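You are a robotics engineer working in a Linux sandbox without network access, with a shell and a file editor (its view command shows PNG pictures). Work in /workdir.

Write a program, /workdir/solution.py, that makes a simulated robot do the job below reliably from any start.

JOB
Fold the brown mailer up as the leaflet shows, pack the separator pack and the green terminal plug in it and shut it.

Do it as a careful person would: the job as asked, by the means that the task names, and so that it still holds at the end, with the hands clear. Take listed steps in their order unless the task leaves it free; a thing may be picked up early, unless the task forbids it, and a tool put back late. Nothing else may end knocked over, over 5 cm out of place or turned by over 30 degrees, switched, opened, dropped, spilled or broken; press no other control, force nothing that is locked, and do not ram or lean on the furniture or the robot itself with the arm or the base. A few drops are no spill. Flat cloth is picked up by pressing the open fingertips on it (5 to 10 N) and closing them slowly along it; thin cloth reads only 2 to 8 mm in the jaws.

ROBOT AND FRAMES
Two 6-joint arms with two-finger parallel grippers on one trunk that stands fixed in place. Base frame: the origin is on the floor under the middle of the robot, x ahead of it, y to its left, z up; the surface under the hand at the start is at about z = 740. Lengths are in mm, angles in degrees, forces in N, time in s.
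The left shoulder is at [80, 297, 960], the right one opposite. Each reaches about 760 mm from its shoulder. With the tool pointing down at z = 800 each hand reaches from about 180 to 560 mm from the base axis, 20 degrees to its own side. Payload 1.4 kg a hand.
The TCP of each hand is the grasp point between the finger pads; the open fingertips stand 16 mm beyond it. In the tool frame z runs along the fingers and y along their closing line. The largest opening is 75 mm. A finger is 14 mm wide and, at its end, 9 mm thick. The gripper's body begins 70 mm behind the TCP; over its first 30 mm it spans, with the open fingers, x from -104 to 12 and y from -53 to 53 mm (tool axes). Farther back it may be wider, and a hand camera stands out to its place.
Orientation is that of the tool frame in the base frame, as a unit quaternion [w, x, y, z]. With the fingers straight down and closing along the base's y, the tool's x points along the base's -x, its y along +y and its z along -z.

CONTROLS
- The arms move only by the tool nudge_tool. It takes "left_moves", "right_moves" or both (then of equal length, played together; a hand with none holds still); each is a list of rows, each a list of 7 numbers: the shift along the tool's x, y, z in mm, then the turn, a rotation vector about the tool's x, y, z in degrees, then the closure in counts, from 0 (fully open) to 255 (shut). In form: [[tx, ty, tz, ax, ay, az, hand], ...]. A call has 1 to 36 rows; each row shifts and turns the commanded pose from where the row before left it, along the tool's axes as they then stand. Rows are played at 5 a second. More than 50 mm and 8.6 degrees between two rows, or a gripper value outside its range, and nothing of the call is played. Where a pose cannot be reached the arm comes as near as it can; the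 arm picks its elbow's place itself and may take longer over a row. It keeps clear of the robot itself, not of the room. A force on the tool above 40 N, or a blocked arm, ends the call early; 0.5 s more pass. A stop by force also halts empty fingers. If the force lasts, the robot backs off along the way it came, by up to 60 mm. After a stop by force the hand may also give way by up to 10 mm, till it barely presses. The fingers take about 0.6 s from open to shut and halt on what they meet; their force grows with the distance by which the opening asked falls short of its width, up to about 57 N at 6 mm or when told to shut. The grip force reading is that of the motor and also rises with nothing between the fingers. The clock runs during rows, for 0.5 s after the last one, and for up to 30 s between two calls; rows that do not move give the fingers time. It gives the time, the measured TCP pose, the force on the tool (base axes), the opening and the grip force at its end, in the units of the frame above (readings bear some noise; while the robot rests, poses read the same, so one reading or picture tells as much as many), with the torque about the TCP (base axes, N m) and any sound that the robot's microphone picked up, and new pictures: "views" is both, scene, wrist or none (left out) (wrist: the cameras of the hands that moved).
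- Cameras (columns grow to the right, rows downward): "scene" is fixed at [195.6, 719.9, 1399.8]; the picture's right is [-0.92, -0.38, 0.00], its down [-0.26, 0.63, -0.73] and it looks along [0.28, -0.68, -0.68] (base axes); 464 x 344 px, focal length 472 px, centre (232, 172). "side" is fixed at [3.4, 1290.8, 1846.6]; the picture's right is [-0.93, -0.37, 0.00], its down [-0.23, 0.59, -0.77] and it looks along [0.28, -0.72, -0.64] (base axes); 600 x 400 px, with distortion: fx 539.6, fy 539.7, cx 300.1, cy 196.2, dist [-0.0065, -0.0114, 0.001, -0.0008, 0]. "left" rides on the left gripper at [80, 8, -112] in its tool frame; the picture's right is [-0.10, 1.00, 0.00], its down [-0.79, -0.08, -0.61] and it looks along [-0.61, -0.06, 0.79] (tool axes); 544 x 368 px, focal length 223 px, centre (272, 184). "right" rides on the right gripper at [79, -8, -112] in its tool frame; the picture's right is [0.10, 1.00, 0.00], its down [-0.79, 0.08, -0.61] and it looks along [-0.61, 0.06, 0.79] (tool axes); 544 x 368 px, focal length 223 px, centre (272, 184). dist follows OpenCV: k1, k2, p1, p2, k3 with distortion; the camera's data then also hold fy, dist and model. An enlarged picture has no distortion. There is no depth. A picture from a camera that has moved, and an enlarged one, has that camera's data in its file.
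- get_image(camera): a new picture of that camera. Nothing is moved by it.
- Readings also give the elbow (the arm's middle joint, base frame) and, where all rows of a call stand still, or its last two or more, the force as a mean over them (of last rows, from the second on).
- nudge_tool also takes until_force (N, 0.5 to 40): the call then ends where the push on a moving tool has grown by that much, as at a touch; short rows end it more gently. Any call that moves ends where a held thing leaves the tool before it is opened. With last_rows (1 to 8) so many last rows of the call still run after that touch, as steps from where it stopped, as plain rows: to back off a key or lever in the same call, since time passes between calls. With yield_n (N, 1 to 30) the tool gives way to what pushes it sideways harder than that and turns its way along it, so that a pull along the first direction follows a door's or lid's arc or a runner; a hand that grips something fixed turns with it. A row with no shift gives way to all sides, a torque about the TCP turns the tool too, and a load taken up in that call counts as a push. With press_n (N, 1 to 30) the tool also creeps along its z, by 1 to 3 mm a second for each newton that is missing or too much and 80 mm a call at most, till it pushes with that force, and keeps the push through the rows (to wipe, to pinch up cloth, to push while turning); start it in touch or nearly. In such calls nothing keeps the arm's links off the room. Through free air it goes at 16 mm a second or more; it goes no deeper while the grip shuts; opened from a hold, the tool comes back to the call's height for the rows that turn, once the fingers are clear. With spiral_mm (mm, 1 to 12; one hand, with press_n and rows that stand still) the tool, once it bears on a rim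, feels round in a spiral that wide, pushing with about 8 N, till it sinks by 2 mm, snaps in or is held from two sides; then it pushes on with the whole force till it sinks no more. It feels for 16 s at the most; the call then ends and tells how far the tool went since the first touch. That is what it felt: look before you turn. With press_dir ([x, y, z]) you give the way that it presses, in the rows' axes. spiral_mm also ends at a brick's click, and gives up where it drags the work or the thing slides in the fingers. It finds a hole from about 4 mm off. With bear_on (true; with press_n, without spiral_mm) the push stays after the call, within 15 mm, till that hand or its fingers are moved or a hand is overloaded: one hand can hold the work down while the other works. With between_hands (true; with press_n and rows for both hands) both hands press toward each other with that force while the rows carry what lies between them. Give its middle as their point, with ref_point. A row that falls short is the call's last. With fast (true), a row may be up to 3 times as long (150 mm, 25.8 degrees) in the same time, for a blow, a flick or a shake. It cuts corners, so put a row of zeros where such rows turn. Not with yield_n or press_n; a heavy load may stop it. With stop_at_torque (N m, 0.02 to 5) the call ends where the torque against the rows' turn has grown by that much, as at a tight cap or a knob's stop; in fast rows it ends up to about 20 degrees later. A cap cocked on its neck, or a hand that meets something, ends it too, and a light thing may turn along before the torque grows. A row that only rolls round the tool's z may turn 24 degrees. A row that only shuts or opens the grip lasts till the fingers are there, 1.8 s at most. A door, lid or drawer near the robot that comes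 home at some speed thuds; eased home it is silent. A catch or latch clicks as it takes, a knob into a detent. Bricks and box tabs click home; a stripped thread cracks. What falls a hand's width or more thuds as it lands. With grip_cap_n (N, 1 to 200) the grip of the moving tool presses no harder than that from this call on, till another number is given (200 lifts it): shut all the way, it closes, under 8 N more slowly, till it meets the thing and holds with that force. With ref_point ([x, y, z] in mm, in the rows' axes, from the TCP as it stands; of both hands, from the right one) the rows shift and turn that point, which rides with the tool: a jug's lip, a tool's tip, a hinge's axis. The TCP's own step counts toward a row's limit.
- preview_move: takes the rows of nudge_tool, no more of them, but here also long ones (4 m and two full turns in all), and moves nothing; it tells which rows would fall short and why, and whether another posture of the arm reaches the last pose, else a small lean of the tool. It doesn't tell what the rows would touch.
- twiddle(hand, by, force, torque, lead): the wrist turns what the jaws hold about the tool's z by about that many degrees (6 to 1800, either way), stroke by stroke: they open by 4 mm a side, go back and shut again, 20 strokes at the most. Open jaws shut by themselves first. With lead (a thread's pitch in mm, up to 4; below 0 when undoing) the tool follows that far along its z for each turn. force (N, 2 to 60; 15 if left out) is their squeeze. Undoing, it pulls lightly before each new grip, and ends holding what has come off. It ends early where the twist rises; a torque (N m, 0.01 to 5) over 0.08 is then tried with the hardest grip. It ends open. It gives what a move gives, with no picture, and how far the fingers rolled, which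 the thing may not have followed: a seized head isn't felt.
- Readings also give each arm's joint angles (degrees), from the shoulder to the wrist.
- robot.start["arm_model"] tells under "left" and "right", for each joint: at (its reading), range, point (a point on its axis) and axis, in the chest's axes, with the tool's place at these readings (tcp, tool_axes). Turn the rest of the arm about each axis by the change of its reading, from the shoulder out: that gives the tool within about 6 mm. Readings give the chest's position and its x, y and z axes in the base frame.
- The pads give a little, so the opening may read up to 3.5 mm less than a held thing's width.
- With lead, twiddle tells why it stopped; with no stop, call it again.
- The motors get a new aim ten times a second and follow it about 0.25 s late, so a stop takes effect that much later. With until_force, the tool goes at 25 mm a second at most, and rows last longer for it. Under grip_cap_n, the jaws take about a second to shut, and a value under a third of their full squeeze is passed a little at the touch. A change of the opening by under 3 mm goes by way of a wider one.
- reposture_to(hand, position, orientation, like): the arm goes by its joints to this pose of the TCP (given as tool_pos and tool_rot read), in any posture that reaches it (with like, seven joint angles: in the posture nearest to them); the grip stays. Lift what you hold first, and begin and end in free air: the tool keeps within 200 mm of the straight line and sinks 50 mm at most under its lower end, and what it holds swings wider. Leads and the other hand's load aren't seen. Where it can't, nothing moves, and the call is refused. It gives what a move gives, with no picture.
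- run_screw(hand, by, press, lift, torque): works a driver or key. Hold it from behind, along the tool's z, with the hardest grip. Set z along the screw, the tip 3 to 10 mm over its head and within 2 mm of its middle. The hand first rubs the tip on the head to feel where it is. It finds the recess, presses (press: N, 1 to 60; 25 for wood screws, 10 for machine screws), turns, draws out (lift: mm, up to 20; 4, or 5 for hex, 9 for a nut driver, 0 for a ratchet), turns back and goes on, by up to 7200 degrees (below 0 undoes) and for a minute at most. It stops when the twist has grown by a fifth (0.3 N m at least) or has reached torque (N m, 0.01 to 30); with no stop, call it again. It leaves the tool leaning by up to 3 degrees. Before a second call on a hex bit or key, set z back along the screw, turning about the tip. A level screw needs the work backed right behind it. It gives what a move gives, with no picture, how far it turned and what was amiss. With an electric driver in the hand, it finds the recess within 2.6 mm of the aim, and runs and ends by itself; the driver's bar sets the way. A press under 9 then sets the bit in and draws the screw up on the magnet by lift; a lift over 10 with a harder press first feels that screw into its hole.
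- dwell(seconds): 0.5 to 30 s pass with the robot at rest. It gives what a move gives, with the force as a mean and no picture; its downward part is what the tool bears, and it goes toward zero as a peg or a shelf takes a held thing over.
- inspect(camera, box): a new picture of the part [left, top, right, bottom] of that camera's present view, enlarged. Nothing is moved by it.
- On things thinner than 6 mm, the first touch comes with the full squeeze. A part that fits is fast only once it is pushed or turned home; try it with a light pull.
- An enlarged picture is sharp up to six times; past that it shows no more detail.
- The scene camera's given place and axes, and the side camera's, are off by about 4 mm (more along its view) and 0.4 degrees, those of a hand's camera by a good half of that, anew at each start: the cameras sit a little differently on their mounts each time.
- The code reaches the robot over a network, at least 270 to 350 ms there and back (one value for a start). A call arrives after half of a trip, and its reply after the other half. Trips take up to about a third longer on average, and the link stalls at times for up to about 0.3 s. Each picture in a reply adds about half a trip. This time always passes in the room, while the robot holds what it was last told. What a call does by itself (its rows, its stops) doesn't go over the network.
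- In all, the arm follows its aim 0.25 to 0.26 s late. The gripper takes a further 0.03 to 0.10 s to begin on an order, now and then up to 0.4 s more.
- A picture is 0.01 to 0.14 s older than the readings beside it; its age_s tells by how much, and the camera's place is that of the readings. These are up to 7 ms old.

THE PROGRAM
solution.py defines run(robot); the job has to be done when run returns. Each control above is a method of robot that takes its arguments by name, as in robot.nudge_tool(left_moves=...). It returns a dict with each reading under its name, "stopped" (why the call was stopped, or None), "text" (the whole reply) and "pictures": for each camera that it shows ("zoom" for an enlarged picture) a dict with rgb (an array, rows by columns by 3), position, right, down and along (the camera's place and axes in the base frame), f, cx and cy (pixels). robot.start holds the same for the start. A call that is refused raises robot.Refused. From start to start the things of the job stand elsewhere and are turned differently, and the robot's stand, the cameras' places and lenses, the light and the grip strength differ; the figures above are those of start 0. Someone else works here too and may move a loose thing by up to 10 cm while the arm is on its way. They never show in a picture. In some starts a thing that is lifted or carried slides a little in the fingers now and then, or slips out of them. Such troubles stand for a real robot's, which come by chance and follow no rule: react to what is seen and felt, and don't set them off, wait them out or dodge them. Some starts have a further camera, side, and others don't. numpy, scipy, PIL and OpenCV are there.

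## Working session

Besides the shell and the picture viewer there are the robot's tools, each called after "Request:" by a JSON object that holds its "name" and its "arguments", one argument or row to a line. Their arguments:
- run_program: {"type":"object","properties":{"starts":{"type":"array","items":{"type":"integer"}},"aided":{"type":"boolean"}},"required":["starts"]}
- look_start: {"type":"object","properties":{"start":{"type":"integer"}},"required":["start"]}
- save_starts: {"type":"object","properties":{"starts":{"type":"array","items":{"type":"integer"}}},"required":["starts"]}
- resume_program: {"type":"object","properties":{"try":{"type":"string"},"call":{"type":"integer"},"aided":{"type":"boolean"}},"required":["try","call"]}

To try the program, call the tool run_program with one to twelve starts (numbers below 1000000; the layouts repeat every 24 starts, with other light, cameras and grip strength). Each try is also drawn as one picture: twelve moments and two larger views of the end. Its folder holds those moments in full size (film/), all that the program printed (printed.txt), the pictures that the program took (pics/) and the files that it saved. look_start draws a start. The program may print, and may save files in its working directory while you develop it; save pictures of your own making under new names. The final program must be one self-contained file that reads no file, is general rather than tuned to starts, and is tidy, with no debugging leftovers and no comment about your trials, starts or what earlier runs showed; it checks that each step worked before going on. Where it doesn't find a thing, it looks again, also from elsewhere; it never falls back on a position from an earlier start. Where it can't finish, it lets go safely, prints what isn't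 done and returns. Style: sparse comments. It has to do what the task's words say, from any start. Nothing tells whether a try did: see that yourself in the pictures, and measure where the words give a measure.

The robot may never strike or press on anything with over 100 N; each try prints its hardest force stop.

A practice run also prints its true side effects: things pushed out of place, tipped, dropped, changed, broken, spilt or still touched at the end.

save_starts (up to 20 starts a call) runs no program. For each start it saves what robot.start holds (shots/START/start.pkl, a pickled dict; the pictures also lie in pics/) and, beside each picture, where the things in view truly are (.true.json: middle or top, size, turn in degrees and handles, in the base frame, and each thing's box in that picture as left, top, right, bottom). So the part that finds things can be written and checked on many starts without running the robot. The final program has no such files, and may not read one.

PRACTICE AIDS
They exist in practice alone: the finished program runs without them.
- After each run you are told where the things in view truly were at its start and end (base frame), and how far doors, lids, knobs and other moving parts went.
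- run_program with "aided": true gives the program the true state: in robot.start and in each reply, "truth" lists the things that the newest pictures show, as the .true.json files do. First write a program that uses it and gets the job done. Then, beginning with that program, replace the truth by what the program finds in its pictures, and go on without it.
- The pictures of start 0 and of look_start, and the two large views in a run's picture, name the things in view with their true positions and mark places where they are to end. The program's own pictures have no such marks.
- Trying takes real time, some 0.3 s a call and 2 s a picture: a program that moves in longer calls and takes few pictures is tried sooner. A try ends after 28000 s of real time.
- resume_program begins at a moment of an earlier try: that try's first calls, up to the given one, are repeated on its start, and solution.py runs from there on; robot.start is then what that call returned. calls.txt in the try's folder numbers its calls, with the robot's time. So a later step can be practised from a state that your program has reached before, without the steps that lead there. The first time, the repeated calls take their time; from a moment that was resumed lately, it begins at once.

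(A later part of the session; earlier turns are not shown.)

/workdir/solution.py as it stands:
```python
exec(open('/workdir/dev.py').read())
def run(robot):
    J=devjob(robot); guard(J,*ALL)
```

```bash
cd /workdir && cp final_b.py solution.py && ls && tail -40 runs/092_start122/log.txt; wc -l src/*.py
```

```text
__pycache__
cal22.pkl
cal22_left.pkl
cal22_right.pkl
crowd.py
dev.py
drv.py
drv2.py
drv3.py
drv4.py
exp_roll.py
final.py
final_a.py
final_b.py
hand.py
lib.py
pics
probe.py
runs
seqs.pkl
shots
solution.py
src
src_074
src_080
src_082
src_085
src_088
src_090
start0
steps.py
tools
view
   ITEM 1 separ [ 369.  322.  749. -143.] 0
   ITEM 1 green [ 483. -297.  749.   92.] 0
   survey {'left': 9, 'right': 9} ([412, -16, 741], 70, 0)  w 74.9 75.0
SURVEY [9.6 0.6 0. ]
MARK survey call 36 t 37.5
   separator pack (array([-0.8,  0. ,  0. ]), np.float64(-0.6665836395297621)) ([412, -16, 741], 70, 0)  w 74.9 75.0
   separator pack (array([-0.1, -1.1,  0. ]), np.float64(-0.2402857517505903)) ([412, -16, 741], 70, 0)  w 74.9 75.0
   ITEM 54 separ [ 367.  325.  749. -143.] 0
   gripped 43.0 [-2.1  1.8  5. ] ([412, -16, 741], 70, 0)  w 43.0 75.0
   ITEM 56 separ [ 379.  393.  767. -177.] 1
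   ITEM 62 separ [ 378.  391.  749. -180.] 1
   green terminal plug (array([-0.6,  0.4,  0. ]), np.float64(-2.2667536536492756)) ([412, -16, 741], 70, 0)  w 74.9 75.0
   green terminal plug (array([-1.9, -0.8,  0. ]), np.float64(0.044390843307804115)) ([412, -16, 741], 70, 0)  w 74.9 75.0
   gripped 23.0 [-0.6  1.5  5.9] ([412, -16, 741], 70, 0)  w 74.9 23.0
   ITEM 90 green [ 372. -392.  765.  178.] 1
   ITEM 96 green [ 375. -390.  750.  180.] 2
MARK clear call 103 t 122.3
F err[-0.9 -0.2] -0.1 pred [0.9 0.2] 0 at [421.5 -16.4] 70
F err[0.6 2.2] 0.4 pred [-1.5 -2.5] -0 at [419.7 -14.1] 71
   r (-138-60j) (-160+106j) -128 [-157.5  110.5    1.5] [ 3.6 -2.7 -1.2] ([339, 19, 741], 40, 0)  w 74.9 0.0
F err[ 0.2 -0.2] 0.0 pred [-20.1  -2.8] 0 at [348.8  19.3] 39
F err[-1.6  2.1] -0.1 pred [ 1.9 -2.2] 0 at [345.9  19.9] 39
   l (138+60j) (79-96j) 128 [106.  -27.2   1. ] [5.2 2.  7.9] ([324, -35, 741], 19, 0)  w 0.0 0.0
F err[0.6 0.8] -0.1 pred [ -4.8 -29.5] -11 at [331.  -45.8] 15
F err[1.  3.8] -0.8 pred [-0.4 -3. ] 1 at [330.7 -42.8] 14
   r (190+56j) (187-29j) -36 [187.9 -30.3   4.5] [-0.9  2.4 -0.1] ([314, -77, 741], -1, 0)  w 0.0 0.0
F err[0.2 4.2] -0.3 pred [4.4 2.1] 0 at [323.2 -75.5] -2
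F err[0.6 0.4] 0.2 pred [-0.3  3.8] -0 at [323.4 -79.4] -2
   l (-80+220j) (88+217j) 159 [ 93.9 217.3   1.7] [-5.8  1.9  2.5] ([340, -115, 741], -35, 0)  w 0.0 0.0
F err[-3.   0.2] -0.8 pred [-5.9 23.4] 1 at [ 347.6 -112.8] -36
F err[-2.  -0.2] -0.1 pred [-1.   0.4] -1 at [ 348.2 -113.7] -35
   r (138-60j) (-22-108j) -134 [ -23.7 -106.8    0.3] [ 2.4  3.6 -1.2] ([268, -29, 741], -64, 0)  w 0.0 0.0
F err[0.7 0.4] -0.5 pred [  5.5 -11.2] -3 at [277.3 -28.3] -64
F err[ 0.8 -0. ] -0.4 pred [-0.1  0.5] -0 at [276.9 -28.6] -64
F err[0.7 0.2] -0.5 pred [ 0.1 -0.3] 0 at [277.1 -28.4] -64
BUG ValueError('setting an array element with a sequence. The requested array has an inhomogeneous shape after 1 dimensions. The detected shape was (2,) + inhomogeneous part.') ['f:4', 'lay_out:701', 'slide:238', 'shove:213', 'find_flat:81', 'find_flat:195', 'aside:189', 'move:374', 'play:322', 'play:311', 'halve:274'] call 197 t 260.3 ([267, -28, 741], -64, 0) 
  411 src/a_base.py
   47 src/b_box.py
  310 src/c_vision.py
   77 src/c_wpush.py
   63 src/c_xitems.py
   70 src/d_skills.py
  770 src/e_job.py
 1748 total
```

```bash
cd /workdir && cat -n src/a_base.py
```

```text
     1	"""Folds a roll-end mailer, packs two things in it and shuts it."""
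     2	import re
     3	from collections import namedtuple
     4	from contextlib import suppress
     5	from itertools import product
     6	
     7	import cv2
     8	import numpy as np
     9	from scipy.ndimage import map_coordinates
    10	from scipy.spatial.distance import cdist
    11	from scipy.spatial.transform import Rotation
    12	
    13	TABLE = 740.0
    14	HANDS = ("left", "right")
    15	SIDE = {"left": -1, "right": 1}
    16	OTHER = {"left": "right", "right": "left"}
    17	OPEN, SHUT = 0, 255
    18	UP = np.array([0.0, 0.0, 1.0])
    19	DOWN = np.diag([-1.0, 1.0, -1.0])
    20	
    21	
    22	class Trouble(Exception):
    23	    pass
    24	
    25	
    26	class Stopped(Trouble):
    27	    pass
    28	
    29	
    30	def sin(a):
    31	    return np.sin(np.radians(a))
    32	
    33	
    34	def cos(a):
    35	    return np.cos(np.radians(a))
    36	
    37	
    38	def wrap(a):
    39	    return (a + 180) % 360 - 180
    40	
    41	
    42	def azimuth(d):
    43	    return np.degrees(np.arctan2(d[1], d[0]))
    44	
    45	
    46	def rot(vector):
    47	    return cv2.Rodrigues(np.radians(np.array(vector, float)))[0]
    48	
    49	
    50	def unrot(R):
    51	    return np.degrees(cv2.Rodrigues(np.array(R, float))[0][:, 0])
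    52	
    53	
    54	def rx(a):
    55	    return rot([a, 0, 0])
    56	
    57	
    58	def ry(a):
    59	    return rot([0, a, 0])
    60	
    61	
    62	def rz(a):
    63	    return rot([0, 0, a])
    64	
    65	
    66	def between(start, end, step=9):
    67	    return np.linspace(start, end, int(abs(end - start) / step) + 2)
    68	
    69	
    70	def gap(width):
    71	    return float(np.clip(255 * (1 - width / 75), 0, 255))
    72	
    73	
    74	class Frame:
    75	    """An origin and axes in the base frame; mirrored axes turn a right hand's moves into a left hand's."""
    76	
    77	    def __init__(self, origin, R):
    78	        self.origin, self.R = np.array(origin, float), R
    79	
    80	    def __call__(self, x, y, z):
    81	        return self.origin + self.R @ [x, y, z]
    82	
    83	    def local(self, p):
    84	        return (p - self.origin) @ self.R
    85	
    86	    def sub(self, x, y, turn=0, z=0):
    87	        return Frame(self(x, y, z), self.R @ rz(turn))
    88	
    89	    def side(self, hand):
    90	        return Frame(self.origin, self.R @ np.diag([SIDE[hand], 1.0, 1.0]))
    91	
    92	    def tool(self, camera, lean=0, toward=None, first=np.eye(3)):
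    93	        """Fingers down, the camera at an azimuth, the hand leaning toward an azimuth (the camera's if none)."""
    94	        toward = camera if toward is None else toward
    95	        R = self.R @ first @ rz(toward) @ ry(lean) @ rz(camera - toward + 180) @ DOWN
    96	        return R * [1, np.sign(np.linalg.det(R)), 1]
    97	
    98	
    99	WORLD = Frame([0, 0, TABLE], np.eye(3))
   100	
   101	# ---------------------------------------------------------------- arms
   102	
   103	JOINT_SIGN = {"left": np.array([-1.0, 1, 1, 1, 1, 1]), "right": np.array([1.0, 1, 1, 1, -1, -1])}
   104	JOINT_ZERO = np.array([0.0, 0, 90, 90, 90, 0])
   105	JOINT_LOW = np.array([-148.0, -88, 2, -88, 2, -118])
   106	JOINT_HIGH = np.array([173.0, 118, 175, 88, 178, 118])
   107	JOINT_AXIS = np.array([[0.0, 0, 1], [0, 1, 0], [0, 1, 0], [0, 1, 0], [1, 0, 0], [0, 0, 1]])
   108	JOINT_POINT = np.array([[0.0, 0, 0], [20, 0, 960], [20, 0, 1224], [265, 0, 1284], [265, 0, 1210], [265, 0, 1210]])
   109	JOINT_STIFFNESS = np.array([80.0, 80, 80, 10, 10, 10])
   110	JOINT_FRICTION = np.array([0.32, 1.1, 0.55, 0.6, 0.7, 0.47])
   111	JOINT_MIDDLE = np.array([20.0, 30, 100, 35, 90, 0])
   112	TIP_AT_ZERO = np.array([221.0, 0, 1027.7])
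   113	FOOT = {"left": np.array([60.0, 300, 0]), "right": np.array([60.0, -300, 0])}
   114	TIP = np.array([0.0, 0, 16])
   115	NEAR_ENOUGH = 1.5
   116	
   117	
   118	def forward(hand, q):
   119	    """The fingertips' pose, and each joint's point and axis."""
   120	    R, t, points, axes = np.eye(3), FOOT[hand], [], []
   121	    for axis, point, sign, a in zip(JOINT_AXIS, JOINT_POINT, JOINT_SIGN[hand], q - JOINT_ZERO):
   122	        points.append(R @ point + t)
   123	        axes.append(R @ axis * sign)
   124	        Q = rot(axis * a * sign)
   125	        t = t + R @ (point - Q @ point)
   126	        R = R @ Q
   127	    return R @ TIP_AT_ZERO + t, R @ DOWN, np.array(points), np.array(axes)
   128	
   129	
   130	def inverse(hand, p, R):
   131	    """The joint angles for a pose of the fingertips, and their least margin in degrees."""
   132	    G = R @ DOWN
   133	    wrist = p - FOOT[hand] + G @ (JOINT_POINT[4] - TIP_AT_ZERO)
   134	    a1 = azimuth(wrist)
   135	    M = rz(-a1) @ G
   136	    pitch, a5, a6 = np.degrees([np.arctan2(M[0, 2], M[2, 2]), -np.arcsin(np.clip(M[1, 2], -1, 1)),
   137	                                np.arctan2(M[1, 0], M[1, 1])])
   138	    r = np.hypot(*wrist[:2]) + 74 * sin(pitch) - 20
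   139	    z = wrist[2] + 74 * cos(pitch) - 960
   140	    upper, fore = 264, np.hypot(245, 60)
   141	    c = (r * r + z * z - upper ** 2 - fore ** 2) / (2 * upper * fore)
   142	    bend = np.degrees(np.arccos(np.clip(c, -1, 1)))
   143	    a2 = azimuth([z, r]) - azimuth([upper + fore * cos(bend), fore * sin(bend)])
   144	    a3 = bend - azimuth([60, 245])
   145	    q = np.array([a1, a2, a3, pitch - a2 - a3, a5, a6]) * JOINT_SIGN[hand] + JOINT_ZERO
   146	    return q, min((q - JOINT_LOW).min(), (JOINT_HIGH - q).min(), bend - 12 - 100 * max(c - 1, 0))
   147	
   148	
   149	def torques(points, axes, at, force):
   150	    return np.einsum("ij,ij->i", axes, np.cross(at - points, force)) / 1000
   151	
   152	
   153	def weight_torques(hand, q):
   154	    p, R, points, axes = forward(hand, q)
   155	    links = [((points[1] + points[2]) / 2, 1.3, 2), ((points[2] + points[3]) / 2, 1.0, 3),
   156	             ((points[3] + points[4]) / 2, 0.45, 4), (points[4] + R @ [0, 0, 20], 0.4, 5),
   157	             (p + R @ [-35, 0, -111], 0.7, 6)]
   158	    return sum(torques(points, axes, c, -9.81 * m * UP) * (np.arange(6) < n) for c, m, n in links)
   159	
   160	
   161	def error_terms(hand, q):
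   162	    """What a joint's reading is off by is a sum of these: an offset, a flex and a gain."""
   163	    return np.array([np.ones(6), weight_torques(hand, q), np.radians(q - JOINT_MIDDLE)])
   164	
   165	
   166	Aim = namedtuple("Aim", "p R grip force at", defaults=(None, None, None, (0, 0, 0), (0, 0, 0)))
   167	
   168	
   169	class Arm:
   170	    """Turns true fingertip poses into commands that allow for the joints' errors, friction and softness."""
   171	
   172	    def __init__(self, name, reading):
   173	        self.name, self.drift = name, np.zeros(6)
   174	        self.errors, self.camera_error = np.zeros((3, 6)), np.zeros(6)
   175	        self.read(reading)
   176	        self.aim = Aim(grip=gap(self.width))
   177	        self.resync()
   178	
   179	    def read(self, reading):
   180	        w, x, y, z = reading[self.name + "_tool_rot"]
   181	        R = Rotation.from_quat([x, y, z, w]).as_matrix()
   182	        self.measured = np.array(reading[self.name + "_tool_pos"]) + R @ TIP, R
   183	        self.q = inverse(self.name, *self.measured)[0]
   184	        self.width = reading[self.name + "_grip_width"]
   185	        self.force = np.array(reading[self.name + "_force"])
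   186	
   187	    def resync(self):
   188	        self.command, self.q_aim = self.measured, self.q
   189	        self.aim = Aim(*self.pose(), self.aim.grip)
   190	
   191	    def commanded(self):
   192	        return inverse(self.name, *self.command)[0]
   193	
   194	    def error(self, q):
   195	        return (self.errors * error_terms(self.name, q)).sum(0)
   196	
   197	    def pose(self):
   198	        return forward(self.name, self.q + self.error(self.q))[:2]
   199	
   200	    def recalibrate(self, errors, camera_error):
   201	        self.errors, self.camera_error = errors, camera_error
   202	        p, R = forward(self.name, self.q_aim + self.error(self.q_aim))[:2]
   203	        self.aim = self.aim._replace(p=p, R=R)
   204	
   205	    def solve(self, aim):
   206	        true, margin = inverse(self.name, aim.p, aim.R)
   207	        q = true - self.error(true - self.error(true))
   208	        return true, q, min(margin, (q - JOINT_LOW).min() - 2, (JOINT_HIGH - q).min() - 2)
   209	
   210	    def ease(self, aim):
   211	        """Solves for an aim, pitching the hand a little about its tips if a joint would be at its limit."""
   212	        axis = rz(azimuth(aim.p - FOOT[self.name]))[:, 1]
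   213	        for pitch in (0, 2, -2, 4, -4, 6, -6, 8, -8):
   214	            true, q, margin = self.solve(aim._replace(R=rot(pitch * axis) @ aim.R))
   215	            if margin >= 0:
   216	                return true, q
   217	        raise Trouble(f"the {self.name} hand cannot reach {aim.p.round()}")
   218	
   219	    def steps(self, aims, step, turn, swing):
   220	        last, out = self.aim, []
   221	        for aim in aims:
   222	            aim = Aim(*(old if new is None else new for old, new in zip(last, aim)))
   223	            w, push = unrot(last.R.T @ aim.R), np.subtract(aim.force, last.force)
   224	            n = max(np.linalg.norm(aim.p - last.p) / step, np.linalg.norm(w) / turn, np.linalg.norm(push) / 4, 1)
   225	            if swing:
   226	                start, end = (inverse(self.name, a.p, a.R)[0] for a in (last, aim))
   227	                n = max(n, np.abs(end - start).max() / turn)
   228	            n = int(np.ceil(n - 1e-6))
   229	            for t in np.arange(1, n + 1) / n:
   230	                p, R = last.p + (aim.p - last.p) * t, last.R @ rot(w * t)
   231	                if swing and t < 1:
   232	                    p, R = forward(self.name, start + (end - start) * t)[:2]
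   233	                out.append(Aim(p, R, aim.grip, last.force + push * t, aim.at))
   234	            last = aim
   235	        return out
   236	
   237	    def commands(self, steps):
   238	        q_last, drift, out = self.q_aim, self.drift, []
   239	        for aim in steps:
   240	            true, q = self.ease(aim)
   241	            drift, q_last = np.clip(drift + (q - q_last) / 0.25, -1, 1), q
   242	            free = max(0, 1 - np.linalg.norm(aim.force) / 6)
   243	            give = np.degrees(torques(*forward(self.name, true)[2:], aim.p + aim.at, aim.force) / JOINT_STIFFNESS)
   244	            out.append(np.clip(q + free * drift * JOINT_FRICTION + give, JOINT_LOW + 1.5, JOINT_HIGH - 1.5))
   245	        return out, q_last, drift
   246	
   247	    def rows(self, joints, grips):
   248	        (p, R), out = self.command, []
   249	        for q, grip in zip(joints, grips):
   250	            P, Q = forward(self.name, q)[:2]
   251	            shift = R.T @ (P - Q @ TIP - p + R @ TIP)
   252	            out.append([*map(float, shift), *map(float, unrot(R.T @ Q)), int(round(grip))])
   253	            p, R = P, Q
   254	        return out, (p, R)
   255	
   256	
   257	class Arms:
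   258	    def __init__(self, robot):
   259	        self.robot, self.reply, self.heard, self.adrift = robot, robot.start, "", set()
   260	        self.arm = {h: Arm(h, robot.start) for h in HANDS}
   261	
   262	    def __getitem__(self, hand):
   263	        return self.arm[hand]
   264	
   265	    def take(self, reply):
   266	        self.reply = reply
   267	        self.heard += " ".join(line for line in reply["text"].lower().splitlines() if "sound" in line or "heard" in line)
   268	        for arm in self.arm.values():
   269	            arm.read(reply)
   270	
   271	    def halve(self, joints, grips):
   272	        """Halves any step that is too long for one row; gives the number of rows."""
   273	        for _ in range(4):
   274	            rows = np.array([self[h].rows(joints[h], grips[h])[0] for h in joints])
   275	            sizes = np.linalg.norm(rows[..., :6] / [48, 48, 48, 8.2, 8.2, 8.2], axis=2).max(0)
   276	            if sizes.max() <= 1:
   277	                break
   278	            for i, h in product(np.flatnonzero(sizes > 1)[::-1], joints):
   279	                before = joints[h][i - 1] if i else self[h].commanded()
   280	                joints[h].insert(i, (before + joints[h][i]) / 2)
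   281	                grips[h].insert(i, grips[h][i])
   282	        return len(next(iter(joints.values())))
   283	
   284	    def dodge(self, joints, short):
   285	        """Leans the hands away from each other, about their tips, round the rows that would fall short."""
   286	        for h, path in joints.items():
   287	            other = forward(OTHER[h], self[OTHER[h]].q)[2][4]
   288	            for k, q in enumerate(path):
   289	                p, R, points, _ = forward(h, q)
   290	                lean = 6 * max(0, 1 - min(abs(k + 1 - row) for row in short) / 4)
   291	                R = rot(lean * rz(azimuth(points[4] - other))[:, 1]) @ R
   292	                q, margin = inverse(h, p, R)
   293	                if margin > 1.5 and R[2, 2] < -cos(62):
   294	                    path[k] = q
   295	
   296	    def skirt(self, joints, grips, short):
   297	        """Leaves out the rows that would fall short; tells whether they all lie near allowed ones."""
   298	        for h in joints:
   299	            path = np.array([self[h].commanded(), *joints[h]])
   300	            kept = [k for k in range(len(path)) if k not in short]
   301	            poses = np.c_[path, [forward(h, q)[0] for q in path]]
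   302	            if cdist(poses, poses[kept]).min(1).max() > 22:
   303	                return False
   304	            padding = len(path) - 1 - kept[-1]
   305	            joints[h] = [path[k] for k in kept[1:] + kept[-1:] * padding]
   306	            grips[h] = [grips[h][k - 1] for k in kept[1:]] + grips[h][-1:] * padding
   307	        return True
   308	
   309	    def play(self, joints, grips, checks=6, slippery=False, **options):
   310	        """Plays joint commands; a slippery move goes on when what lay between the fingers leaves them."""
   311	        count = self.halve(joints, grips)
   312	        parts = {h: self[h].rows(joints[h][:36], grips[h][:36]) for h in joints}
   313	        moves = {h + "_moves": part[0] for h, part in parts.items()}
   314	        preview = self.robot.preview_move(**moves)["text"] if checks else ""
   315	        short = {int(n) for rows in re.findall(r"fall short: row (\d+(?:, \d+)*)", preview) for n in rows.split(",")}
   316	        if short:
   317	            if checks == 1 or not self.skirt(joints, grips, short):
   318	                if checks == 1 or "other arm" not in preview:
   319	                    self.hold_still(joints)
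   320	                    raise Trouble(preview)
   321	                self.dodge(joints, short)
   322	            return self.play(joints, grips, checks - 1, slippery, **options)
   323	        self.take(self.robot.nudge_tool(**moves, **options))
   324	        stopped = self.reply["stopped"] or ""
   325	        for h, part in parts.items():
   326	            self[h].command = part[1]
   327	            self[h].aim = self[h].aim._replace(grip=part[0][-1][6])
   328	            if f"{h} hand out of reach" in self.reply["text"]:
   329	                self[h].command = self[h].measured
   330	                self.adrift.add(h)
   331	        done, near = 36, "near the other arm" in stopped
   332	        if near or slippery and "left the tool" in stopped:
   333	            done, checks = int(re.search(r"row (\d+)", stopped)[1]) - (not near), 0
   334	            for h, arm in self.arm.items():
   335	                joints.setdefault(h, [arm.commanded()] * count)
   336	                grips.setdefault(h, [arm.aim.grip] * count)
   337	                arm.command = arm.measured
   338	            self.adrift = set(HANDS)
   339	        elif stopped:
   340	            for arm in self.arm.values():
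   341	                arm.resync()
   342	            self.adrift = set(HANDS)
   343	            raise Stopped(stopped)
   344	        if done < count:
   345	            self.play({h: joints[h][done:] for h in joints}, {h: grips[h][done:] for h in joints}, checks and 6, slippery)
   346	
   347	    def reaches(self, hand, aim):
   348	        """Whether the joints and the robot's own body allow a pose."""
   349	        arm = self[hand]
   350	        if arm.solve(aim)[2] < 3:
   351	            return False
   352	        rows = arm.rows(arm.commands([aim])[0], [arm.aim.grip])[0]
   353	        return "fall short" not in self.robot.preview_move(**{hand + "_moves": rows})["text"]
   354	
   355	    def anchor(self, hand):
   356	        """Rows are relative and a stop leaves their origin in doubt; this sets it anew, in free air."""
   357	        p, R = self[hand].command
   358	        pose = {"position": (p - R @ TIP).tolist(), "orientation": np.roll(Rotation.from_matrix(R).as_quat(), 1).tolist()}
   359	        with suppress(self.robot.Refused):
   360	            self.take(self.robot.reposture_to(hand=hand, like=list(self.reply[hand + "_joint angles"]), **pose))
   361	            self.adrift.discard(hand)
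   362	
   363	    def hold_still(self, hands):
   364	        for h in hands:
   365	            command = self[h].command
   366	            self[h].resync()
   367	            self[h].command = command
   368	
   369	    def move(self, paths, step=25, turn=6, wait=0, swing=False, **options):
   370	        steps = {h: self[h].steps(aims, step, turn, swing) for h, aims in paths.items()}
   371	        count = max(map(len, steps.values())) + wait
   372	        steps = {h: s + s[-1:] * (count - len(s)) for h, s in steps.items()}
   373	        plans = {h: self[h].commands(s) for h, s in steps.items()}
   374	        self.play({h: plan[0] for h, plan in plans.items()}, {h: [a.grip for a in s] for h, s in steps.items()}, **options)
   375	        for h, plan in plans.items():
   376	            self[h].aim, self[h].q_aim, self[h].drift = steps[h][-1], *plan[1:]
   377	            if swing and h in self.adrift:
   378	                self.anchor(h)
   379	
   380	    def go(self, hand, *aims, **options):
   381	        self.move({hand: aims}, **options)
   382	
   383	    def settle(self, *hands, tries=3):
   384	        """Nudges joints that friction has left short of their aim."""
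   385	        for _ in range(tries):
   386	            joints = {}
   387	            for arm in map(self.arm.get, hands):
   388	                if np.linalg.norm(arm.pose()[0] - arm.aim.p) > NEAR_ENOUGH:
   389	                    lead, short = arm.commanded() - arm.q, arm.q_aim - arm.q
   390	                    off, way = np.abs(short) > 0.17, np.sign(short)
   391	                    extra = np.clip(way * lead - np.abs(short) + 0.2, JOINT_FRICTION, 2 * JOINT_FRICTION)
   392	                    joints[arm.name] = [np.where(off, arm.q_aim + way * extra, arm.q + lead / 2)]
   393	                    arm.drift = np.where(off, way, arm.drift)
   394	            if not joints:
   395	                break
   396	            self.play(joints, {h: [self[h].aim.grip] for h in joints}, checks=0)
   397	
   398	    def insist(self, hand, most=9):
   399	        """Pushes harder, up to a force, where a load holds the hand off its aim."""
   400	        arm = self[hand]
   401	        for _ in range(3):
   402	            short = arm.aim.p - arm.pose()[0]
   403	            if np.linalg.norm(short) < NEAR_ENOUGH:
   404	                break
   405	            points, axes = forward(hand, arm.q)[2:]
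   406	            J = np.cross(axes, arm.aim.p - points)
   407	            force = arm.aim.force + np.linalg.solve(J.T / JOINT_STIFFNESS @ J / 1000, short)
   408	            self.go(hand, Aim(force=force * min(1, most / np.linalg.norm(force))), wait=1, checks=0)
   409	
   410	    def dwell(self, seconds):
   411	        self.take(self.robot.dwell(seconds=seconds))
```

```bash
cd /workdir && cat -n src/e_job.py | sed -n 1,330p
```

```text
     1	
     2	# ---------------------------------------------------------------- the job
     3	
     4	SURVEY = ((190, 0, 130, 270, 10, None), (140, 60, 80, 270, 30, None), (140, -10, 70, 270, 25, 0), (125, 20, 70, 240, 0, None),
     5	          (130, 0, 70, 305, 0, None), (155, 30, 140, 0, 0, None), (130, -60, 80, 0, 25, None), (155, 60, 90, 22, 10, 0),
     6	          (200, 110, 120, 315, 30, None))
     7	VANTAGES = ((240, 20, 200, 270, 5), (330, 110, 200, 270, 10), (280, 70, 190, 350, 5), (300, 70, 190, 195, 5), (165, 20, 200, 300, 20))
     8	FLAT_SPOT = WORLD.sub(312, 0, -90)
     9	TURN_SPOT = WORLD.sub(314, -5, -118)
    10	PASS_SPOT = WORLD.sub(347, -15, -135)
    11	CREASE_SPOT = WORLD.sub(388, -25, -135)
    12	BEND_SPOT = WORLD.sub(355, 35, -45)
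    13	PACK_SPOT = WORLD.sub(395, 0, -90)
    14	TUCK_SPOT = WORLD.sub(475, -80, -38)
    15	WORK_SPOT = WORLD.sub(425, 0, -90)
    16	EAR_SPOT = (21, 22)
    17	SIDE_LIFT = ((0, 22, 0, 35, 20), (0, 40, 0, 35, 20), (10, 40, 0, 35, 20), (22, 40, 0, 35, 20), (35, 40, 0, 30, 20),
    18	             (50, 40, 0, 25, 20), (65, 42, 10, 25, 20), (80, 45, 35, 25, 20), (90, 50, 54, 25, 18), (90, 65, 54, 25, 16))
    19	SIDE_CATCH = ((100, 112, 70, 35), (108, 100, 70, 35), (108, 68, 70, 35), (78, 75, 70, 35), (63, 84, 70, 35), (48, 89, 70, 35),
    20	              (30, 90, 70, 35), (40, 78, 54, 28))
    21	LOOSE_SIDES = (*product(range(36, 70, 3), (26,), (68, 76, 84)), *product((0, 5, 10), (0,), range(10, 100, 3)))
    22	LOCKING_GRIPS = ((10, -4, 16, 5), (7, -3, 20, 6), (10, -4, 23, 10), (13, -7, 23, 7), (7, -5, 23, 13), (10, -6, 23, 2), (7, -1, 23, 9),
    23	                 (13, -8, 23, 12))
    24	NONE = np.zeros(3)
    25	
    26	
    27	class Job:
    28	    def __init__(self, robot):
    29	        self.robot, self.arms = robot, Arms(robot)
    30	        self.box, self.angles, self.places = None, {}, {}
    31	
    32	    def views(self, *hands):
    33	        return [View(self.robot.get_image(camera=h)["pictures"][h], self.arms[h]) for h in hands]
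    34	
    35	    def overview(self):
    36	        return self.views(*HANDS) + [View(self.robot.get_image(camera="scene")["pictures"]["scene"])]
    37	
    38	    def look(self, *hands, scan={}, free=(), least=35):
    39	        """Updates the mailer's pose; hinges in scan are sought over a range of angles, free ones near their last."""
    40	        views = self.views(*hands)
    41	        fit = fit_mailer(views, self.box, self.angles, scan, free)
    42	        if fit.bare > 0.13 or fit.share < 0.53 or fit.count < 2 * least:
    43	            again = fit_mailer(views, seek(self.overview(), self.box, self.angles), self.angles, scan, free)
    44	            self.note("DOUBT", fit[:3], again[:3])
    45	            fit = max(fit, again, key=lambda f: f.count * (1 - f.bare))
    46	        if fit.bare > 0.33 or fit.count < least:
    47	            raise Trouble("the mailer does not look as it should")
    48	        self.box, self.angles = fit.box, fit.angles
    49	        return fit
    50	
    51	    def survey(self):
    52	        """Finds the blank and the items, and learns the arms' errors from many views of the blank."""
    53	        pictures = self.robot.start["pictures"]
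    54	        views = [View(pictures["scene"])] + [View(pictures[h], self.arms[h]) for h in HANDS]
    55	        for _ in range(3):
    56	            stand = WORLD.sub(350, np.clip(find_blank(views).origin[1], -60, 80), -90)
    57	            views = []
    58	            for x, y, z, *attitude in SURVEY:
    59	                self.arms.move({h: [Aim(stand.side(h)(x, y, z), stand.side(h).tool(*attitude), OPEN)] for h in HANDS},
    60	                               step=35, turn=7, swing=True, wait=2)
    61	                views += self.views(*HANDS)
    62	            self.box, seen = calibrate(self.arms, views, find_blank(views))
    63	            self.note("survey", seen)
    64	            if min(seen.values()) >= 7:
    65	                break
    66	        if min(seen.values()) < 4:
    67	            raise Trouble("the blank was not seen clearly")
    68	        self.places = {item: find_item(views, item, most=4) for item in ITEMS}
    69	
    70	    def locate(self, item):
    71	        """Where an item lies; if that is not known, it is sought from one place after another."""
    72	        for x, y, z, *attitude in 2 * VANTAGES:
    73	            if self.places[item]:
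    74	                return self.places[item]
    75	            self.arms.move({h: [Aim(FLAT_SPOT.side(h)(x, y, z), FLAT_SPOT.side(h).tool(*attitude), OPEN)] for h in HANDS},
    76	                           step=35, swing=True, wait=2)
    77	            self.places[item] = find_item(self.overview(), item, most=5)
    78	        raise Trouble(f"the {item.name} is nowhere to be seen")
    79	
    80	    def pick(self, item):
    81	        """Grips an item, looking again on the way down; gives the hand, and whether its grip suits packing."""
    82	        arms = self.arms
    83	        for _ in range(8):
    84	            hand = "left" if self.locate(item).origin[1] > 0 else "right"
    85	            R, square = plan_grasp(arms[hand], item, self.places[item])
    86	            self.aside(OTHER[hand], out=300)
    87	            for height, most in ((100, 35), (36, 12)):
    88	                before = self.places[item]
    89	                arms.go(hand, Aim(before(0, 0, height), R, OPEN), step=35, swing=height > 50, wait=2, grip_cap_n=200)
    90	                place = self.places[item] = find_item(self.views(hand), item, most=4)
    91	                self.note(item.name, place and (before.local(place.origin), azimuth(place.R[:, 0] @ before.R)))
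    92	                turn = place and wrap(2 * azimuth(place.R[:, 0] @ before.R)) / 2
    93	                if not place or np.linalg.norm(place.origin - before.origin) > most or abs(turn) > 8:
    94	                    break
    95	                R = rz(turn) @ R
    96	            else:
    97	                with suppress(Stopped):
    98	                    arms.go(hand, Aim(place(0, 0, 28), R), wait=1)
    99	                    arms.settle(hand)
   100	                    arms.go(hand, Aim(place(0, 0, GRASP_HEIGHT)), step=8, wait=1)
   101	                    arms.settle(hand, tries=2)
   102	                    arms.go(hand, Aim(grip=SHUT), wait=9, grip_cap_n=30)
   103	                    self.note("gripped", arms[hand].width, place.local(arms[hand].pose()[0]))
   104	                    if arms[hand].width > 14:
   105	                        return hand, square
   106	                arms.go(hand, Aim(grip=OPEN), wait=2, grip_cap_n=200)
   107	            if height < 50:
   108	                self.rise(hand)
   109	        raise Trouble(f"the {item.name} could not be picked up")
   110	
   111	    def put_down(self, hand, p):
   112	        arms = self.arms
   113	        arms.go(hand, Aim(p + 18 * UP), wait=1)
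   114	        arms.settle(hand, tries=2)
   115	        arms.go(hand, Aim(p), step=6, wait=2)
   116	        arms.go(hand, Aim(grip=gap(arms[hand].width + 12)), wait=2, grip_cap_n=200)
   117	        arms.go(hand, Aim(p + 15 * UP), Aim(p + 85 * UP))
   118	
   119	    def set_aside(self, item, hand):
   120	        """Carries a held item, just over the table, to where it is out of the way and easy to grip."""
   121	        arm, side = self.arms[hand], -SIDE[hand]
   122	        at, heading = planar(self.box)
   123	        spot = WORLD.sub(390, side * np.clip((side * (at + heading * BLANK_HULL).imag).max() + 90, 390, 480))
   124	        self.arms.go(hand, Aim(arm.aim.p + 16 * UP), Aim(spot(0, 0, GRASP_HEIGHT + 18), rz(180 - azimuth(arm.aim.R[:, 0])) @ arm.aim.R))
   125	        self.put_down(hand, spot(0, 0, GRASP_HEIGHT))
   126	        self.arms.go(hand, Aim(grip=OPEN), wait=2)
   127	        self.places[item] = find_item(self.views(hand), item, most=4)
   128	
   129	    def put_in(self, item, hand):
   130	        arms, side = self.arms, self.box.side(hand)
   131	        arms.go(hand, Aim(arms[hand].aim.p + 16 * UP), Aim(side(220, -25, 30), self.box.tool(270, PACKING_LEAN)), wait=2)
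   132	        self.look(hand, free=["back wall", "lid"])
   133	        arms.go(hand, Aim(self.box.side(hand)(170, -25, 92)), Aim(self.box(item.spot, -15, 92)), Aim(self.box(item.spot, 0, 85)), wait=1)
   134	        arms.settle(hand, tries=2)
   135	        self.put_down(hand, self.box(item.spot, 0, GRASP_HEIGHT + CARD))
   136	        arms.go(hand, Aim(self.box(item.spot, -45, 200), self.box.tool(270, 15), OPEN), wait=2)
   137	        self.look(hand, free=["back wall", "lid"])
   138	        self.places[item] = find_item(self.views(hand), item, CARD, 4)
   139	        arms.go(hand, Aim(side(200, -45, 200)))
   140	
   141	    def shift(self, item, packing=False):
   142	        """Takes an item into the mailer or aside; one that slips on the way is looked for anew."""
   143	        hand, square = self.pick(item)
   144	        try:
   145	            (self.put_in if packing and square else self.set_aside)(item, hand)
   146	        except Stopped:
   147	            self.release(hand)
   148	            self.places[item] = find_item(self.views(hand), item, most=4)
   149	
   150	    def is_clear(self, item):
   151	        place = self.locate(item).origin
   152	        at, heading = planar(self.box)
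   153	        near = np.abs(at + heading * BLANK_HULL - complex(*place[:2])).min()
   154	        return abs(place[1]) > 340 and near > 70 and abs(self.box.local(place)[0]) > 200
   155	
   156	    def is_packed(self, item):
   157	        place = self.locate(item)
   158	        x, y, _ = self.box.local(place.origin + corners(item.length, item.width) @ place.R.T).T
   159	        self.note(item.name, x.min().round(), x.max().round(), y.min().round(), y.max().round())
   160	        return np.abs(x).max() < HALF_WIDTH and np.abs(y).max() < HALF_DEPTH + 10
   161	
   162	    def clear_table(self):
   163	        for item in ITEMS:
   164	            for _ in range(4):
   165	                if self.is_clear(item):
   166	                    break
   167	                self.shift(item)
   168	                if abs(self.locate(item).origin[1]) > 360:
   169	                    break
   170	
   171	    def pack(self):
   172	        for item in ITEMS:
   173	            for _ in range(6):
   174	                self.shift(item, packing=True)
   175	                if self.is_packed(item):
   176	                    break
   177	            else:
   178	                raise Trouble(f"the {item.name} is not in the mailer")
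   179	
   180	    def release(self, hand):
   181	        """Opens a hand a little and draws it back the way its fingers point."""
   182	        arm = self.arms[hand]
   183	        p, R = arm.pose()
   184	        self.arms.go(hand, Aim(p, R, gap(arm.width + 14)), wait=3, grip_cap_n=200, slippery=True, checks=0)
   185	        self.arms.go(hand, Aim(p - 50 * R[:, 2] + 40 * UP), wait=2)
   186	
   187	    def aside(self, *hands, out=200):
   188	        sides = {h: FLAT_SPOT.side(h) for h in hands}
   189	        self.arms.move({h: [Aim(s(out, 10, 125), s.tool(310, 20))] for h, s in sides.items()}, step=35, swing=True)
   190	
   191	    def find_flat(self, *hands):
   192	        views = self.views(*hands)
   193	        box, _, count, share = track(views, self.box, self.angles, reaches=(30, 20, 12, 6, 4, 3), spread=40)
   194	        if count < 60 or share < 0.7:
   195	            self.aside(*HANDS)
   196	            views = self.views(*HANDS)
   197	            box = track(views, find_blank(views), self.angles, reaches=(14, 8, 5, 3))[0]
   198	        self.box = box
   199	
   200	    def shove(self, hand, shove):
   201	        """One stroke of a fingertip against the blank's edge; none if the blank has moved meanwhile."""
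   202	        arms, start, path = self.arms, shove.place + 11 * shove.out, shove.shifts + shove.turns * shove.place
   203	        first, last = (np.linalg.norm((self.box(p.real, p.imag, 0) - FOOT[hand])[:2]) for p in (start, path[-1]))
   204	
   205	        def at(place, z, force=NONE):
   206	            p = self.box(place.real, place.imag, z)
   207	            return Aim(p, reaching(hand, p, -15 if last > first + 5 else 0), SHUT, force)
   208	
   209	        def tip():
   210	            return complex(*self.box.local(arms[hand].pose()[0])[:2])
   211	        arms.go(hand, at(start, 70), step=35, swing=True, wait=2)
   212	        before = self.box
   213	        self.find_flat(hand)
   214	        if np.linalg.norm(self.box.origin - before.origin) > 20 or arms[hand].aim.p[2] > TABLE + 80:
   215	            return
   216	        arms.go(hand, at(start, 8), wait=1)
   217	        arms.settle(hand, tries=1)
   218	        arms.go(hand, *[at(p, -1, -1.5 * UP) for p in (start, *path)], step=10, wait=2)
   219	        lag = path[-1] - tip()
   220	        if 3 < abs(lag) < 30:
   221	            arms.go(hand, at(path[-1] + 0.9 * lag, 0, -UP), step=8, wait=2)
   222	        self.note(hand[0], np.round(shove.place), np.round(path[-1]), round(last - first), self.box.local(arms[hand].pose()[0]), arms[hand].force @ self.box.R)
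   223	        back = tip() + 4 * shove.out * shove.turns[-1]
   224	        arms.go(hand, at(back, 8), at(back, 110), wait=2)
   225	        self.box = self.box.sub(shove.shifts[-1].real, shove.shifts[-1].imag, np.degrees(np.angle(shove.turns[-1])))
   226	
   227	    def slide(self):
   228	        """Pushes the blank to where both hands can work on it."""
   229	        used, failed = None, []
   230	        for _ in range(24):
   231	            off = FLAT_SPOT.local(self.box.origin)
   232	            if abs(off[0]) < 14 and -12 < off[1] < 6 and abs(azimuth(self.box.R[:, 0] @ FLAT_SPOT.R)) < 4:
   233	                return self.aside(*HANDS)
   234	            shove, hand = plan_shove(self.box, FLAT_SPOT, [planar(p)[0] for p in self.places.values() if p], failed)
   235	            if hand != used:
   236	                self.aside(OTHER[hand], out=320)
   237	            try:
   238	                self.shove(hand, shove)
   239	                used, failed = hand, []
   240	            except Trouble as trouble:
   241	                self.note(trouble)
   242	                failed.append(shove.place)
   243	                self.rise(hand)
   244	                self.aside(hand)
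   245	            self.find_flat(hand)
   246	        raise Trouble("the blank could not be slid into place")
   247	
   248	    def pry(self, hand, name, along, lean, enough):
   249	        """Pinches a flat flap's edge and rocks the hand until the crease keeps the edge off the table."""
   250	        arms = self.arms
   251	        for attempt in range(14):
   252	            def over(*args, **options):
   253	                return astride(*hinge_of(self.box, hand, name, along + (0, 5, -5)[attempt % 3]), 270, lean, *args, **options)
   254	            arms.go(hand, over(z=40), swing=not attempt, wait=2, grip_cap_n=200)
   255	            self.look(hand, scan={name: (0, 55)})
   256	            if self.angles[name] > enough:
   257	                return
   258	            rocked, share, length = -1.5, (0.5, 0.4, 0.6)[attempt % 3], hinge_of(self.box, hand, name)[1]
   259	            try:
   260	                arms.go(hand, over(z=15), over(z=9), over(z=5), step=15, wait=1)
   261	                arms.settle(hand, tries=1)
   262	                arms.go(hand, over(press=20, share=share), wait=1)
   263	                arms.go(hand, over(70, grip=gap(length - 12), press=20, share=share), wait=4, grip_cap_n=13)
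   264	                width = arms[hand].width
   265	                if width > length:
   266	                    rocked = 30
   267	                    arms.go(hand, *[over(width - 0.07 * a, a, grip=gap(length - 12), press=18) for a in between(0, rocked, 6)])
   268	                self.note(width)
   269	            except Stopped as e:
   270	                self.note(e)
   271	                rocked = min(rocked, 15)
   272	            arms.go(hand, *[over(75, rocked, press=6)] * 2, over(75, rocked, z=25), grip_cap_n=200)
   273	        raise Trouble(f"the {name} could not be lifted")
   274	
   275	    def hold(self, hand, out, along, attitude, width=60, press=15, flat=False):
   276	        """Pins the card with the fingertips; a flat blank is checked first and, if it has moved, slid back."""
   277	        for _ in range(4):
   278	            before, side = self.box, self.box.side(hand)
   279	            self.arms.go(hand, Aim(side(out, along, 90 if flat else 65), side.tool(*attitude), gap(width)), swing=True, wait=2 * flat)
   280	            if flat:
   281	                self.find_flat(hand)
   282	            if np.linalg.norm(self.box.origin - before.origin) < 15 and abs(azimuth(self.box.R[:, 0] @ before.R)) < 6:
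   283	                break
   284	            self.slide()
   285	        side = self.box.side(hand)
   286	        self.arms.go(hand, *[Aim(side(out, along, z)) for z in (18, 11, 6)], Aim(side(out, along, 3), force=-press * UP), wait=1)
   287	
   288	    def rise(self, hand, height=70):
   289	        self.arms.go(hand, Aim(self.arms[hand].aim.p + 5 * UP), Aim(self.arms[hand].aim.p + height * UP))
   290	
   291	    def crease(self, hand, name, along, angle):
   292	        """Bends a pried side flap with one fingertip."""
   293	        arms = self.arms
   294	        for _ in range(3):
   295	            hinge, length = hinge_of(self.box, hand, name, along)
   296	            arms.go(hand, Aim(hinge(length + 14, 0, 80), hinge.tool(270, 30, 0), SHUT),
   297	                    *[Aim(hinge(length + 14, 0, z)) for z in (16, 5)], wait=1)
   298	            arms.go(hand, *sweep(hinge, length, 10, 10), step=8, wait=1)
   299	            arms.go(hand, *sweep(hinge, length, 10, angle), wait=4)
   300	            back = sweep(hinge, length, angle - 4, 0.55 * angle, 0)
   301	            arms.go(hand, *back, Aim(back[-1].p + 35 * hinge.R[:, 0]), Aim(hinge(length, 10, 100), hinge.tool(270, 15, 0), OPEN), wait=1)
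   302	            self.look(hand, scan={name: (0, 120)})
   303	            if self.angles[name] > 80:
   304	                return
   305	            if self.angles[name] < 13:
   306	                self.pry(hand, name, 80, 22, 13)
   307	        raise Trouble(f"the {name} could not be creased")
   308	
   309	    def grip_back_ear(self, hand, slant, spot):
   310	        def on(out):
   311	            wall = self.angles.get("back wall", 0)
   312	            return on_back_ear(self.box, hand, wall, slant - out / 5, spot, out, min(self.angles[hand + " back ear"], 90))
   313	        self.arms.go(hand, on(85)._replace(grip=gap(36)), swing=True, wait=2)
   314	        self.look(hand, free=[hand + " back ear", "back wall"])
   315	        self.arms.go(hand, on(25), on(0), step=15, wait=1)
   316	        self.arms.settle(hand)
   317	        self.arms.go(hand, Aim(grip=SHUT), wait=3)
   318	
   319	    def tip_back(self):
   320	        """Creases the back wall by an ear and lays it flat again, which lifts the base and the front wall."""
   321	        arms = self.arms
   322	
   323	        def on(wall, slant=33, box=None):
   324	            return on_back_ear(box or blend(PASS_SPOT, CREASE_SPOT, wall / 90), "right", wall, slant, EAR_SPOT)
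   325	        self.grip_back_ear("right", 3, EAR_SPOT)
   326	        legs = (self.box, TURN_SPOT), (TURN_SPOT, PASS_SPOT)
   327	        arms.go("right", *[on(0, 3, blend(a, b, t)) for a, b in legs for t in np.linspace(0, 1, 6)], wait=1)
   328	        arms.go("right", Aim(grip=gap(16)), Aim(), on(0), wait=1)
   329	        arms.settle("right")
   330	        arms.go("right", Aim(grip=SHUT), wait=3)
```

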